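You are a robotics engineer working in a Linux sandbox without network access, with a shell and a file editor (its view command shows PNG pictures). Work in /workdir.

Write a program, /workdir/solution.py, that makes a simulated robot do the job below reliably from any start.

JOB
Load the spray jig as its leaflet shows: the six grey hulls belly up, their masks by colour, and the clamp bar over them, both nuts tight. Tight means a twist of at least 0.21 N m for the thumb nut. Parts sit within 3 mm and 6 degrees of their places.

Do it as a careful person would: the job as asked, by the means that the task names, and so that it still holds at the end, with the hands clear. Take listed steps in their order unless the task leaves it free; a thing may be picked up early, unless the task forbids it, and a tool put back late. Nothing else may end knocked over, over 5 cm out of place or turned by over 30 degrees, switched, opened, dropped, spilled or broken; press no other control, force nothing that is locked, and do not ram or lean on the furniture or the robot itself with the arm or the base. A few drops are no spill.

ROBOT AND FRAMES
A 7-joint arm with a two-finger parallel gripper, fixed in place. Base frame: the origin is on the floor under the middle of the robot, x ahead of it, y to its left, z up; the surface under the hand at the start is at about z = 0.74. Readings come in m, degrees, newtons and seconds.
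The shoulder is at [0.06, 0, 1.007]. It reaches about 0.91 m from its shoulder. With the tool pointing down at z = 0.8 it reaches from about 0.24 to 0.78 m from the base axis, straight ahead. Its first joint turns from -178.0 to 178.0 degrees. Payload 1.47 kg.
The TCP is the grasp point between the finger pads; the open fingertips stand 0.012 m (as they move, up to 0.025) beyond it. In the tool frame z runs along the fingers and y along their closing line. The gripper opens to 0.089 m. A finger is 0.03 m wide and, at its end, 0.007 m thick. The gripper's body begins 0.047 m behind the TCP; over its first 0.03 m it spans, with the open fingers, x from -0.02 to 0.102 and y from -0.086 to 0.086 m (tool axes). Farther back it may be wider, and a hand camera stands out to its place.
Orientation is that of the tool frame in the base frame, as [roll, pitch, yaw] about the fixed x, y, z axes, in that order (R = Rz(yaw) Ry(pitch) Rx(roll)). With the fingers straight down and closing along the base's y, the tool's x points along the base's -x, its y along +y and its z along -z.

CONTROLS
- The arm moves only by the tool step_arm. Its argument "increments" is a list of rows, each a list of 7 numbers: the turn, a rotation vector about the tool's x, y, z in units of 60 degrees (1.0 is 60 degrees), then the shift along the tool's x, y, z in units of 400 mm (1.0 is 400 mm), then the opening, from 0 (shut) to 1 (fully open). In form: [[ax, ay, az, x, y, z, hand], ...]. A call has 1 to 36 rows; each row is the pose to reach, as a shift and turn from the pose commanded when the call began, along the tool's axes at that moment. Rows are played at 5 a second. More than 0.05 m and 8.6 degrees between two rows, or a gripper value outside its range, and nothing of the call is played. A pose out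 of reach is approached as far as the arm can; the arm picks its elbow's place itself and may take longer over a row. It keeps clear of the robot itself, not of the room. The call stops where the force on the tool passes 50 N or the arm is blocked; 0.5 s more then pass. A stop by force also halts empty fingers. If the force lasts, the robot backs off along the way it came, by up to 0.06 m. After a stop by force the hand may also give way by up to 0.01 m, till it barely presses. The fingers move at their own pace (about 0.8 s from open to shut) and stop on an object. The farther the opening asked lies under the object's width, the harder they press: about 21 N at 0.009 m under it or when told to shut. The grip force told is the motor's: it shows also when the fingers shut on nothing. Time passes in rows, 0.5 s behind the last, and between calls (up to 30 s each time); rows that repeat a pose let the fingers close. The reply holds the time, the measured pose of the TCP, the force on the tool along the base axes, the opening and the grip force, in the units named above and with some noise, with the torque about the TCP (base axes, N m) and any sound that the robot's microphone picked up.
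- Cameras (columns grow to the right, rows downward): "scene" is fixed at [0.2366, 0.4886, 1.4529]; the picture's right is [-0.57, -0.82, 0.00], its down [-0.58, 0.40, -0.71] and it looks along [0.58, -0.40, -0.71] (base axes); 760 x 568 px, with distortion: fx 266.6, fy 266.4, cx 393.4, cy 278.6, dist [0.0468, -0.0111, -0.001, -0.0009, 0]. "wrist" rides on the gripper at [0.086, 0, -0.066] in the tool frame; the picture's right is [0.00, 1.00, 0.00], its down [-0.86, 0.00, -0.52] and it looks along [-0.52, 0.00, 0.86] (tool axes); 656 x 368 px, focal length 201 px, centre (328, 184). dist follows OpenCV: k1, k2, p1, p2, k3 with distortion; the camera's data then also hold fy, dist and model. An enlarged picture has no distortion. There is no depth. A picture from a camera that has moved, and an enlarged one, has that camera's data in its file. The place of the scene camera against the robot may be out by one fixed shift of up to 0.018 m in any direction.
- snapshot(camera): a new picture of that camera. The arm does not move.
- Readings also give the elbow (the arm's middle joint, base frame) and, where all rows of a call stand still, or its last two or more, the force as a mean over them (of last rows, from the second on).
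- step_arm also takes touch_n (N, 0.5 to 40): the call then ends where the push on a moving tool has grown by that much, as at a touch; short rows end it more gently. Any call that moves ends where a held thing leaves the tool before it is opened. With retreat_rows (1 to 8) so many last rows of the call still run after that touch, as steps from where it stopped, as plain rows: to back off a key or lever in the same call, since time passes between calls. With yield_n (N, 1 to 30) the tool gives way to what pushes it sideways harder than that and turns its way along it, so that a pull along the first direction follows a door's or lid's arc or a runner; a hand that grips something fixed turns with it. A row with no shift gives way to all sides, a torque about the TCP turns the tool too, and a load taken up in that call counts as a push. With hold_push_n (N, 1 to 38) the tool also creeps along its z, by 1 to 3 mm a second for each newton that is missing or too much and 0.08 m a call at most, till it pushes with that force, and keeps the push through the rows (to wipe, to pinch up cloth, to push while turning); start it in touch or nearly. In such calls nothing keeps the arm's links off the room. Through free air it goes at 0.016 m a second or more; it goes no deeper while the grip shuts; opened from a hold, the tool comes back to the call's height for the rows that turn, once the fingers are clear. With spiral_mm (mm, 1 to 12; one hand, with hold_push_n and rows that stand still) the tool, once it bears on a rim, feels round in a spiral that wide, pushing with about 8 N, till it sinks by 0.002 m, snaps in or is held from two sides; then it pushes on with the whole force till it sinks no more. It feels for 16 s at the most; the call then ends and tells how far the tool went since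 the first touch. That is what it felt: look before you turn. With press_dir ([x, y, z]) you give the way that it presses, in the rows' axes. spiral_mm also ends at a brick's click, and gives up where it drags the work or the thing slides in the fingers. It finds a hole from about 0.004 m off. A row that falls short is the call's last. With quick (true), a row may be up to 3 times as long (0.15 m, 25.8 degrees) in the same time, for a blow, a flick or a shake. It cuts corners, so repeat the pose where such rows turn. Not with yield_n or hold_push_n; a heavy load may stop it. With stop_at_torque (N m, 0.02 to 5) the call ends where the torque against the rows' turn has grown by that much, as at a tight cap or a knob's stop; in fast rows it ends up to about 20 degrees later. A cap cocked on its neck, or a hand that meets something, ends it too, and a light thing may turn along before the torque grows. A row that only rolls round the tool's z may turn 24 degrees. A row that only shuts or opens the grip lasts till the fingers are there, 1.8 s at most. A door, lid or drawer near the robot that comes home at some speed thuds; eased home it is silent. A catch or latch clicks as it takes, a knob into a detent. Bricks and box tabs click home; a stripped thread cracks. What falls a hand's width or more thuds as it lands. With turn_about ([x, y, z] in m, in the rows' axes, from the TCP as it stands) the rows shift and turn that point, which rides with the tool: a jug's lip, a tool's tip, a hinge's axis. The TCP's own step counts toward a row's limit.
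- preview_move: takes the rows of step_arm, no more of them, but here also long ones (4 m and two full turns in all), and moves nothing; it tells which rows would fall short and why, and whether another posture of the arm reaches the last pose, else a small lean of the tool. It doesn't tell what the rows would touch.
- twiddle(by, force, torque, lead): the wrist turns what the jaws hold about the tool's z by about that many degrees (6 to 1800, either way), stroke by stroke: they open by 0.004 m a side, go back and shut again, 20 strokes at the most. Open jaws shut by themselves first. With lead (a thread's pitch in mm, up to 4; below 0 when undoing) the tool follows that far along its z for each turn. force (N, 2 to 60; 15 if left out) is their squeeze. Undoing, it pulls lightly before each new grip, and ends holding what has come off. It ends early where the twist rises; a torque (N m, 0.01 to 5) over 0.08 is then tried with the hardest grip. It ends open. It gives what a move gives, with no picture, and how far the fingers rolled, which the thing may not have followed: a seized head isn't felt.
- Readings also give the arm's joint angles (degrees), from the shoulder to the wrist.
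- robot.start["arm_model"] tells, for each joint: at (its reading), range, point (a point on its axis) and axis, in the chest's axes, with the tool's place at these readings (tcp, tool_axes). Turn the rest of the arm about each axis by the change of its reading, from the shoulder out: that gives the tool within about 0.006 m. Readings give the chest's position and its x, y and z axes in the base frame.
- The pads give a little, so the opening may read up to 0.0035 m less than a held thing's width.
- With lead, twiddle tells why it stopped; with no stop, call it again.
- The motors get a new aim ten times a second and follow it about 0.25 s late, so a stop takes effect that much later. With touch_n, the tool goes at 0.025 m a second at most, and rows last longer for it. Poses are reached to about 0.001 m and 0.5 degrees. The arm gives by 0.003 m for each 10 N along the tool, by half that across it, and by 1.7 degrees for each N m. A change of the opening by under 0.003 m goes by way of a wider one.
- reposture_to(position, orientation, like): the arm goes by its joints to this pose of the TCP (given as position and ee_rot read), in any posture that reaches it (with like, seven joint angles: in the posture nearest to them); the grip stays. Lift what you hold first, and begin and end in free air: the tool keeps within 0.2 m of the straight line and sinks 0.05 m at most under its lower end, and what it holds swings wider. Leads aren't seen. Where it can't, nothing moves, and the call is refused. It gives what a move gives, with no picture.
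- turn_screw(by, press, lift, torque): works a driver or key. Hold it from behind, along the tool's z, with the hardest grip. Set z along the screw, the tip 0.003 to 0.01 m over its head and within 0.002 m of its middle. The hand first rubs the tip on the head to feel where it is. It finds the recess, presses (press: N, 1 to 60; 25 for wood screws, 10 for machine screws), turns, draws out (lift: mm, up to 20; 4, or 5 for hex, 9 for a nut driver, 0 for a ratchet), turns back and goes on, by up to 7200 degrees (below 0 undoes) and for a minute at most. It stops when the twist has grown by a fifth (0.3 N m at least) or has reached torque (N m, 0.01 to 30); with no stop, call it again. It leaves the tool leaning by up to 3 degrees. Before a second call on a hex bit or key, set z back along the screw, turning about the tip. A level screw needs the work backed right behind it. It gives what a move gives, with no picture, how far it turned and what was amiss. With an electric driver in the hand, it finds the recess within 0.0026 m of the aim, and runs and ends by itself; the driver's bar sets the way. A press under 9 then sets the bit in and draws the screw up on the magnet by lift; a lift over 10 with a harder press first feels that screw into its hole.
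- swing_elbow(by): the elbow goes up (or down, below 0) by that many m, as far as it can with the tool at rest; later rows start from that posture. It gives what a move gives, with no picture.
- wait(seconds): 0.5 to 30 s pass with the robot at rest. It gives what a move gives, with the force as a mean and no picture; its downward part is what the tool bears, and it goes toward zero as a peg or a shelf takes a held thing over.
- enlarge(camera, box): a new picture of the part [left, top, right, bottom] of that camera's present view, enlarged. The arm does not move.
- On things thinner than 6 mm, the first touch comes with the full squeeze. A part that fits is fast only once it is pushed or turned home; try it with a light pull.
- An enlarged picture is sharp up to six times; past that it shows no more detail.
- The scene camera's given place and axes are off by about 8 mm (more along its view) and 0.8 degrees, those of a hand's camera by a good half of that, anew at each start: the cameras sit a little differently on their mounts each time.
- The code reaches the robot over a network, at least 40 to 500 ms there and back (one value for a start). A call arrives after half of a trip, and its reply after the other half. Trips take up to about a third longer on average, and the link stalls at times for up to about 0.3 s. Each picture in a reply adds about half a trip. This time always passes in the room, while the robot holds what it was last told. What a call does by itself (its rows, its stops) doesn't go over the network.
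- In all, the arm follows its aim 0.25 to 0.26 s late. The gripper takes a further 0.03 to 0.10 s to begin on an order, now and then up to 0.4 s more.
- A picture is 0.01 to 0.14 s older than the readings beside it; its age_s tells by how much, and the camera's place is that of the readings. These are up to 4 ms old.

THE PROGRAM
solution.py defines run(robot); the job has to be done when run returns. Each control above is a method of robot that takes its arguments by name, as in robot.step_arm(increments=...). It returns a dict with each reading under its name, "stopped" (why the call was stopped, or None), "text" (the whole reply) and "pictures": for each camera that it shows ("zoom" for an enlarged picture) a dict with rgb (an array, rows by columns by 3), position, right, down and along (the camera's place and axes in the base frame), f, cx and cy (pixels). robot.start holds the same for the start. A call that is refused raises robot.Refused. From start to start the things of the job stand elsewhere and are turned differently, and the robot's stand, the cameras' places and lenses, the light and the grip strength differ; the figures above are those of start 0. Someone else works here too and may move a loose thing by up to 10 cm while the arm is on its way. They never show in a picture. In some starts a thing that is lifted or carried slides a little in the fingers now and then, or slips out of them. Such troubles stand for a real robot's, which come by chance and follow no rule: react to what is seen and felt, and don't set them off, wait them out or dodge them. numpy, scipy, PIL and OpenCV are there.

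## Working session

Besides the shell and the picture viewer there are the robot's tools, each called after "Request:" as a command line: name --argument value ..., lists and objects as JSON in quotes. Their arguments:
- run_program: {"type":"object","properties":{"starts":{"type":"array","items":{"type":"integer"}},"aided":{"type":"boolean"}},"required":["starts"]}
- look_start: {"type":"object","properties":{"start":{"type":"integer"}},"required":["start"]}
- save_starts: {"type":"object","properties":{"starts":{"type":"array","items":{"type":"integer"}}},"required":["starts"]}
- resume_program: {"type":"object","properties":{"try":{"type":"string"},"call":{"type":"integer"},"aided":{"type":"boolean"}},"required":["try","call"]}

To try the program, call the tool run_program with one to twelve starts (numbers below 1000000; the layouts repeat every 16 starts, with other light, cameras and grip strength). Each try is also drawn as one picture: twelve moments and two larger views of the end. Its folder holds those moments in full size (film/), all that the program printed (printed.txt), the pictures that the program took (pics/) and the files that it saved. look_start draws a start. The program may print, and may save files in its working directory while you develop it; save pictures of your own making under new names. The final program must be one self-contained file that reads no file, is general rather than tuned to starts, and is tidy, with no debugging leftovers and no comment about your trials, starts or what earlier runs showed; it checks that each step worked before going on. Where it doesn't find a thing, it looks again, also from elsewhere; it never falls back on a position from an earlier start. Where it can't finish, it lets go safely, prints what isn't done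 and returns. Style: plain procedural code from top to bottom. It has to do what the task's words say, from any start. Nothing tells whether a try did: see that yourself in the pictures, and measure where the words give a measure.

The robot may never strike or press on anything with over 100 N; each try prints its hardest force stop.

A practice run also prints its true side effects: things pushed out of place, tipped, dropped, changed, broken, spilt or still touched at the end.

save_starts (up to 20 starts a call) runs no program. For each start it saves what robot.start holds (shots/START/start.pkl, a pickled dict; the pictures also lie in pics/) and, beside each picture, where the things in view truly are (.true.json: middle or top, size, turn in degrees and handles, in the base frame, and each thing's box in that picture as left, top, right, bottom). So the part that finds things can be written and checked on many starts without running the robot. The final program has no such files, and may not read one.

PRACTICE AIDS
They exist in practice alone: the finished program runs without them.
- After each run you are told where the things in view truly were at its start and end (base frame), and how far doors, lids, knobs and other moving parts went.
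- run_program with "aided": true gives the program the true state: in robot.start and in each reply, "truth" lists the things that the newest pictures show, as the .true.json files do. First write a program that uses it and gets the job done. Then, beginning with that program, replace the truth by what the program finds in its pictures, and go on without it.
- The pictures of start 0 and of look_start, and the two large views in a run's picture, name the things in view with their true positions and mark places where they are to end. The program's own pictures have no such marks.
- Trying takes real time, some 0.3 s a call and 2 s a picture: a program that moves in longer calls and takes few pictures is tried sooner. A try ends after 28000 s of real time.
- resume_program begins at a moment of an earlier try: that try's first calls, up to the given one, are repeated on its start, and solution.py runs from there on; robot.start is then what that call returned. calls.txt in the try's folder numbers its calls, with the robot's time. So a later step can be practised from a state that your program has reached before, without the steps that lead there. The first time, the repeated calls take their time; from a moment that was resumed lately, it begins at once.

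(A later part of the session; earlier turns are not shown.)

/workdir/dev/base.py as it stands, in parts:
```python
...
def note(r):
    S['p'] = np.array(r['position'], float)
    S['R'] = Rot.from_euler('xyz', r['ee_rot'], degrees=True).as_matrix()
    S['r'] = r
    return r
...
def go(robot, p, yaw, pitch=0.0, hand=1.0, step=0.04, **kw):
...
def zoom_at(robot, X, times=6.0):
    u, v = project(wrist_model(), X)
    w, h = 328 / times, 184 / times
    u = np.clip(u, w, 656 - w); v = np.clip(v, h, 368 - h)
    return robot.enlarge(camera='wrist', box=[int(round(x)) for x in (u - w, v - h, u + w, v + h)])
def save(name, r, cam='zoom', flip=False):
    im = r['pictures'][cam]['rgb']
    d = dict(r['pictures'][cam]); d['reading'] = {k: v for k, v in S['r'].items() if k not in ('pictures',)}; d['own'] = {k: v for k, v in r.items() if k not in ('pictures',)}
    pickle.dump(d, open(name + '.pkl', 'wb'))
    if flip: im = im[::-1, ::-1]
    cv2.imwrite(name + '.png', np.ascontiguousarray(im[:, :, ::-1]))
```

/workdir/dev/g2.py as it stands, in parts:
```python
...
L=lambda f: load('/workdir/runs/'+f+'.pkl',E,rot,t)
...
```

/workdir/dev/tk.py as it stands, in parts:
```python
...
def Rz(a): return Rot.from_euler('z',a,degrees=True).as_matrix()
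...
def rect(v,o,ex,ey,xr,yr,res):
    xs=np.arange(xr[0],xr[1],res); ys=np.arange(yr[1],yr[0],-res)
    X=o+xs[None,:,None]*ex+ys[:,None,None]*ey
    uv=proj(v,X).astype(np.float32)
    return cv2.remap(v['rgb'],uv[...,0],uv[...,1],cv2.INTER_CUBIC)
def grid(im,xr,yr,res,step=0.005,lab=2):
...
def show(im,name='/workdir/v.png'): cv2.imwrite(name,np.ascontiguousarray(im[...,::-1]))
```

View /workdir/v.png

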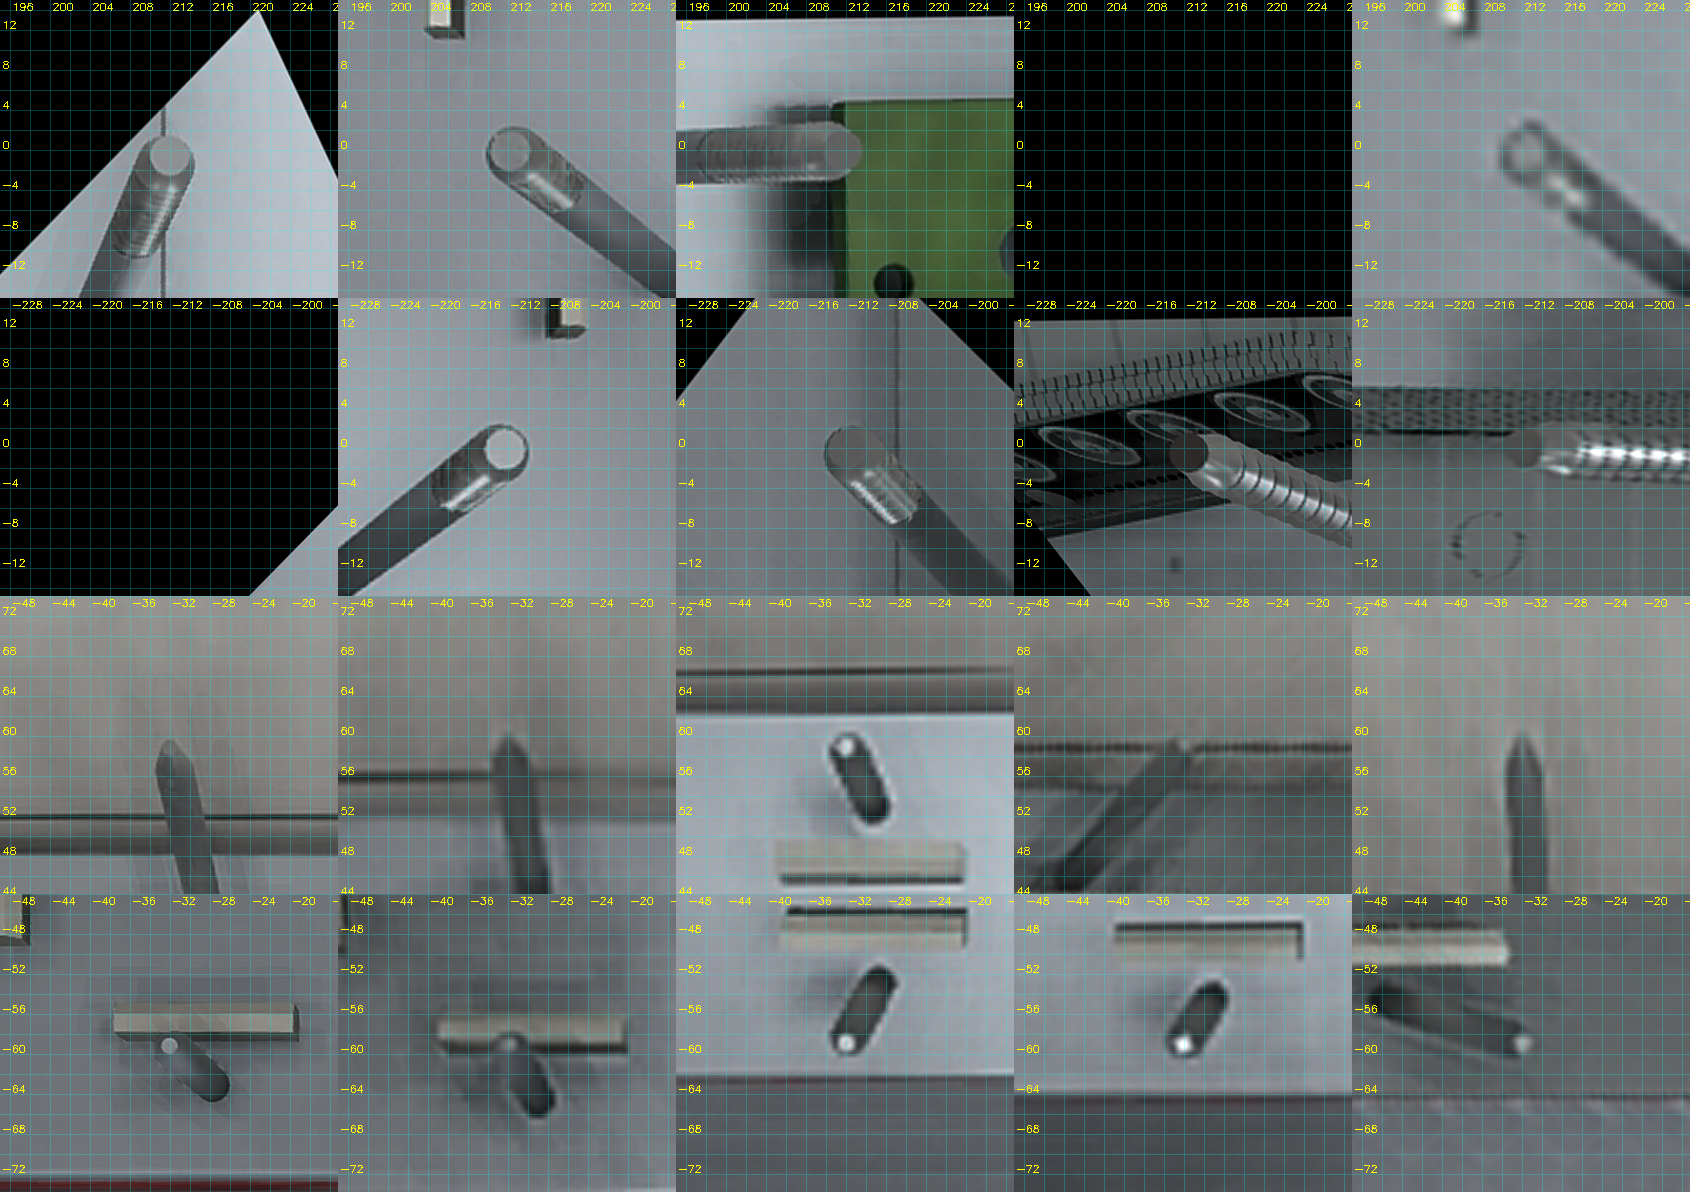

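```bash
cd /workdir/dev; cat > g3.py <<'EOF'
from g2 import *
res=0.000125
xr=(-0.056,0.056);yr=(-0.027,0.027)
ims=[]
for f,c,yaw,z in (('h0',(0.466,0.328),-91,0.7545),('h2',(0.535,0.329),-79,0.7545),('h0',(0.466,0.328),-91,0.758),('h2',(0.535,0.329),-79,0.758),('h3',(0.607,0.361),-84,0.7545),('h3',(0.607,0.361),-84,0.758)):
    R=Rz(yaw); im=rect(L('004_start1/'+f),np.array([*c,z]),R[:,0],R[:,1],xr,yr,res)
    im=np.clip(im*1.9,0,255).astype(np.uint8)
    ims.append(grid(im,xr,yr,res))
show(np.vstack([np.hstack(ims[i:i+2]) for i in (0,2,4)]))
EOF
python3 g3.py
```

```text
(no output)
```

View /workdir/v.png

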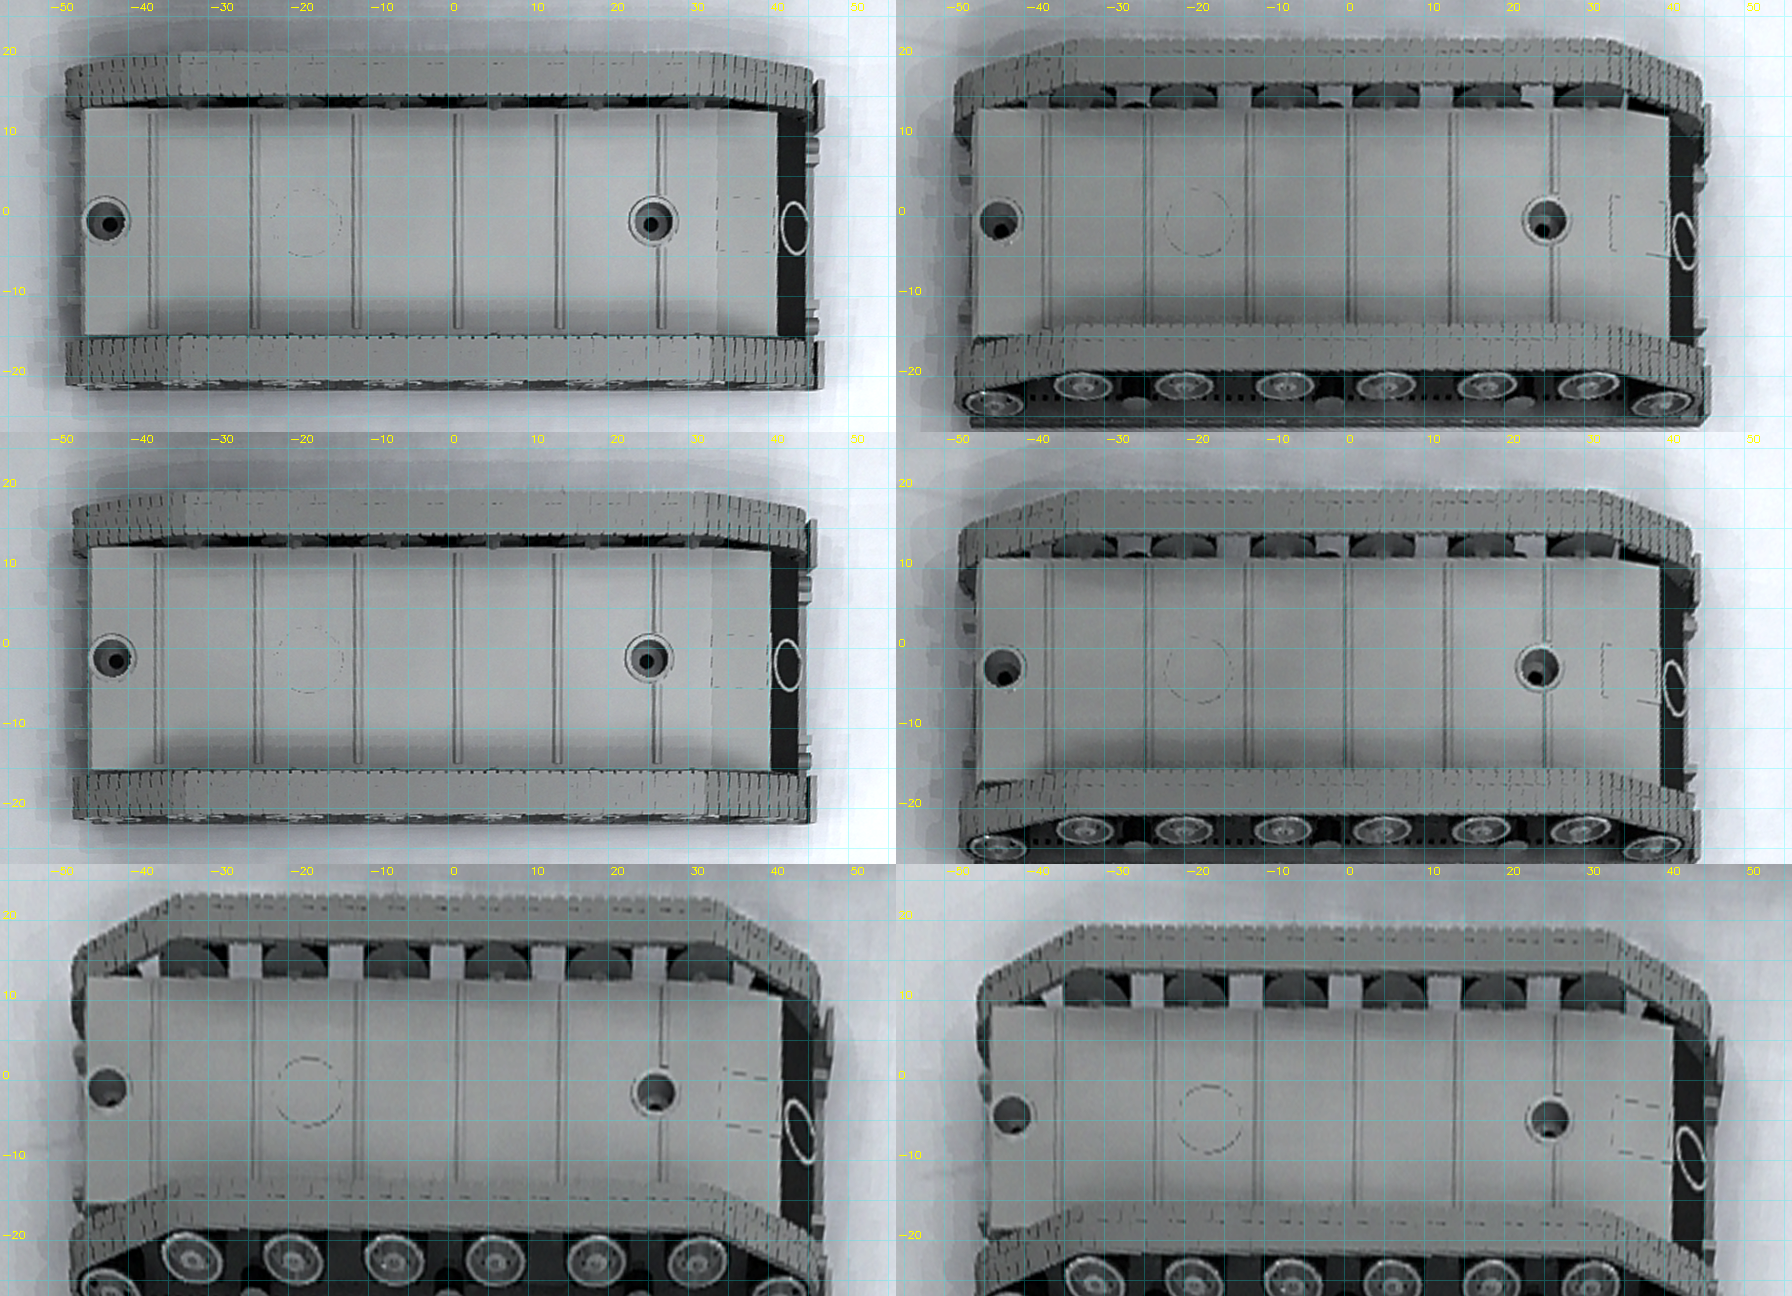

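```bash
cd /workdir/dev; cat > g4.py <<'EOF'
from g2 import *
res=0.00016
xr=(-0.074,0.074);yr=(-0.032,0.032)
ims=[]
for z in (0.752,0.768):
  for f,c,yaw in (('m1',(0.369,-0.327),-85),('m2',(0.46,-0.325),-89),('m3',(0.524,-0.334),-89),('m4',(0.602,-0.304),-94)):
    R=Rz(yaw); im=rect(L('004_start1/'+f),np.array([*c,z]),R[:,0],R[:,1],xr,yr,res)
    im=np.clip(im*1.7,0,255).astype(np.uint8)
    ims.append(grid(im,xr,yr,res))
show(np.vstack([np.hstack(ims[i:i+2]) for i in (0,2,4,6)]))
EOF
python3 g4.py
```

```text
(no output)
```

View /workdir/v.png

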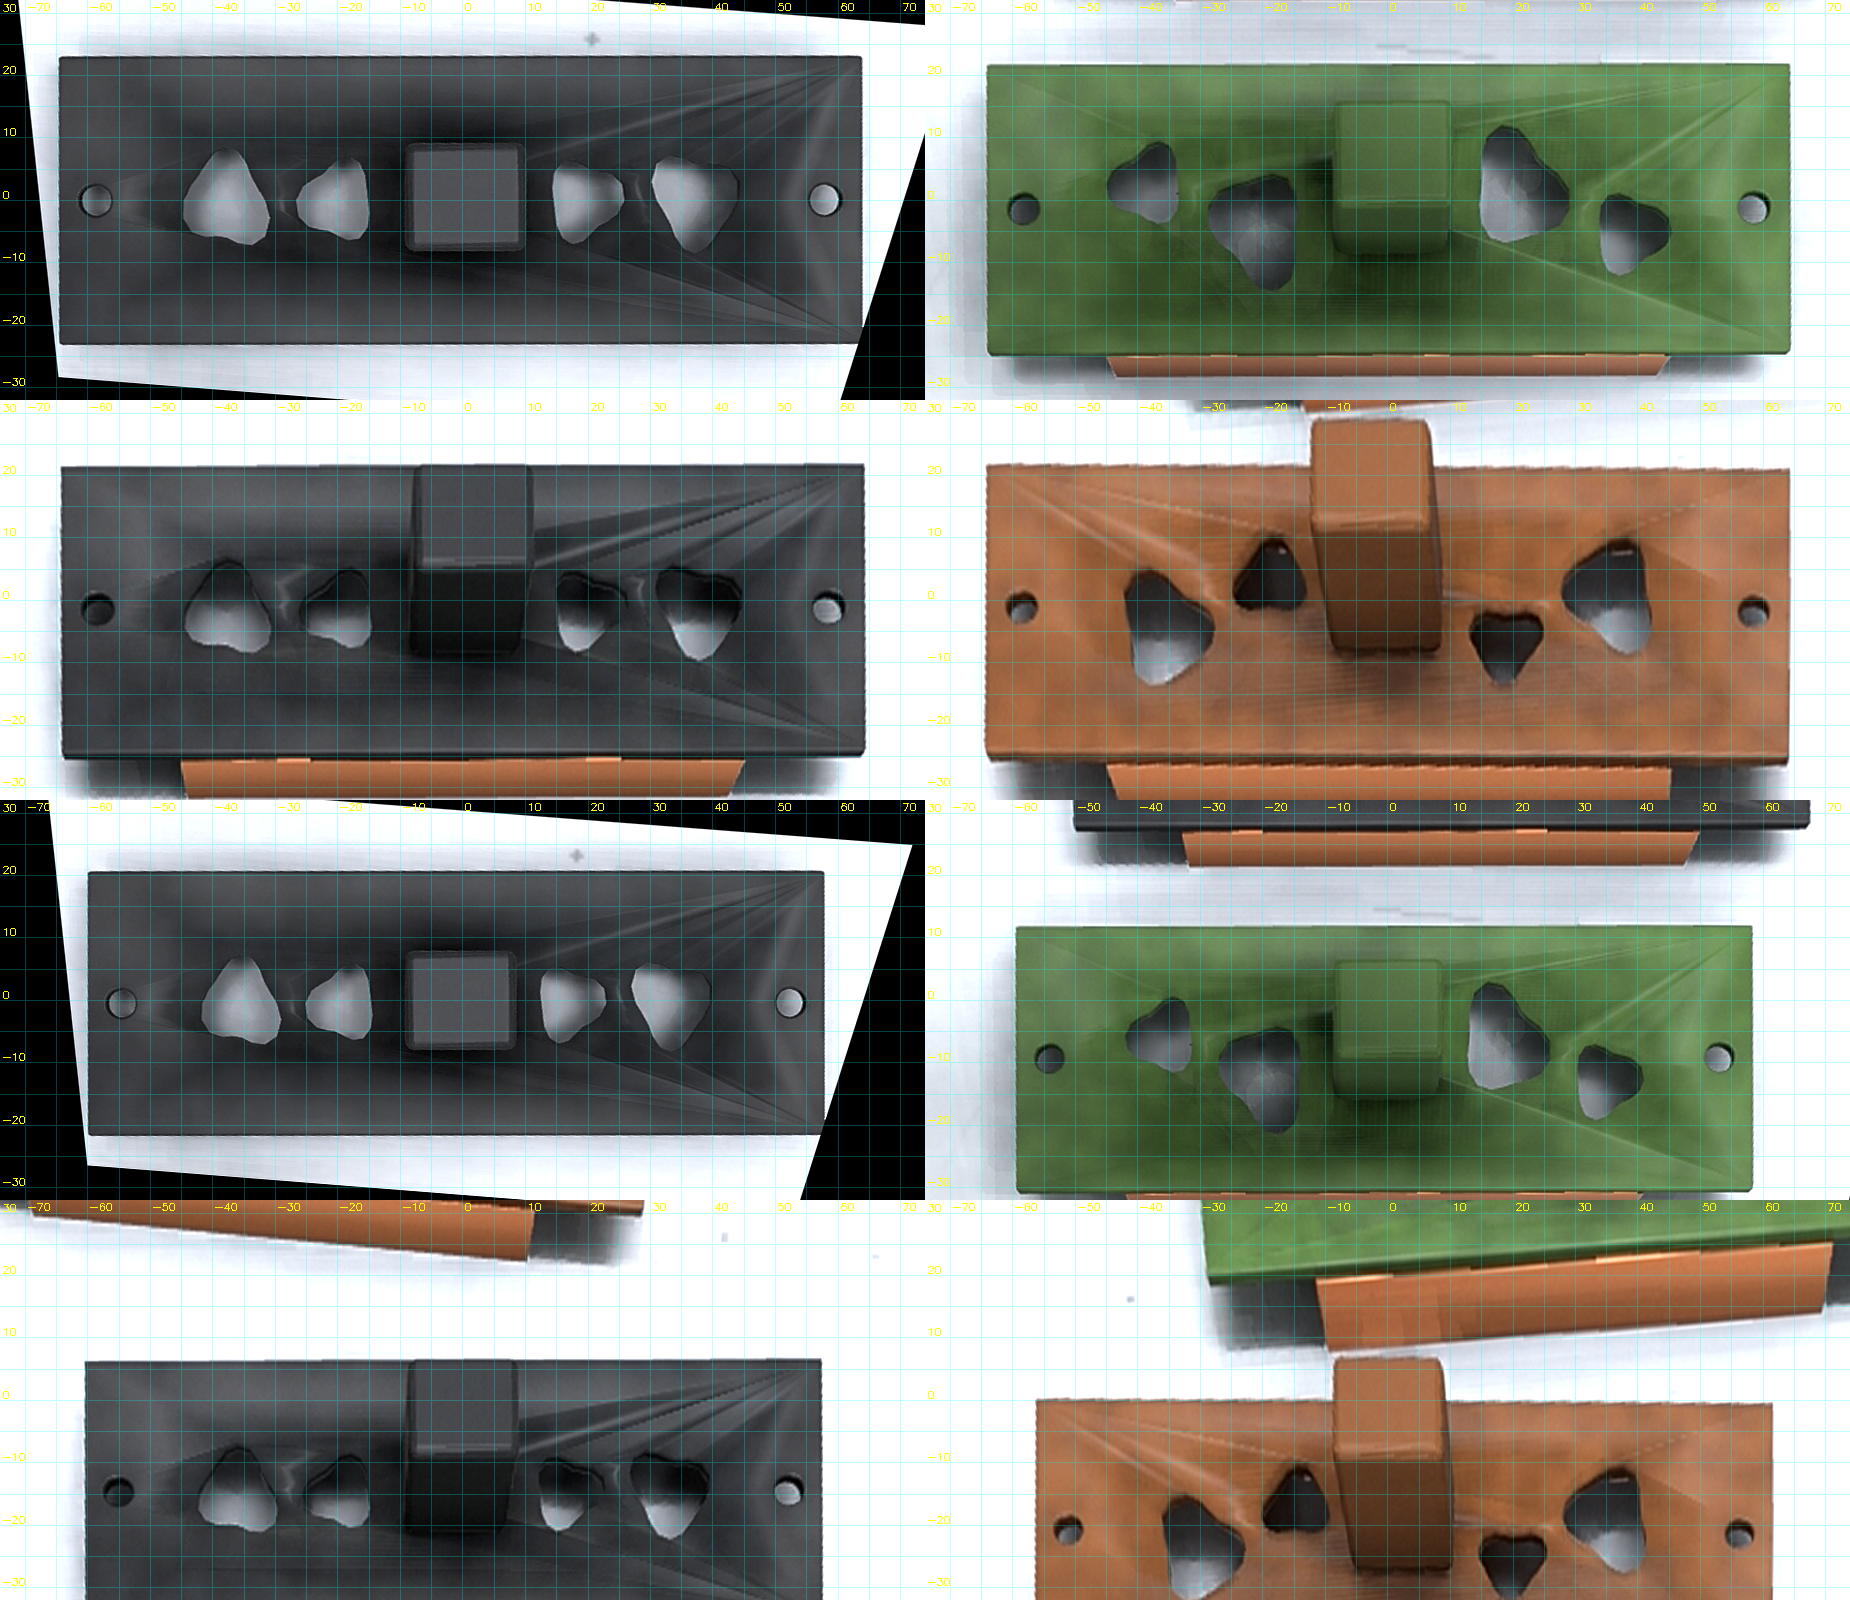

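```bash
cd /workdir; cat dev/base.py > solution.py; cat >> solution.py <<'EOF'

def run(robot):
    note(robot.start)
    j = [t for t in robot.start['truth'] if t['name']=='spray jig'][0]
    c = np.array(j['centre']); h = j['yaw']
    def P(a, b, z): return np.array([c[0], c[1], 0]) + Rz(h) @ np.array([a, b, z])
    go(robot, P(0.05, -0.1, 1.05), h - 70)
    go(robot, P(0.1, -0.02, 0.95), h - 80, -15)
    save('leafw', robot.snapshot(camera='wrist'), 'wrist', True)
    save('above', zoom_at(robot, P(0.13, 0.11, 0.79), 4), flip=True)
    save('step2', zoom_at(robot, P(0.0, 0.225, 0.93), 6), flip=True)
EOF
```

```text
(no output)
```

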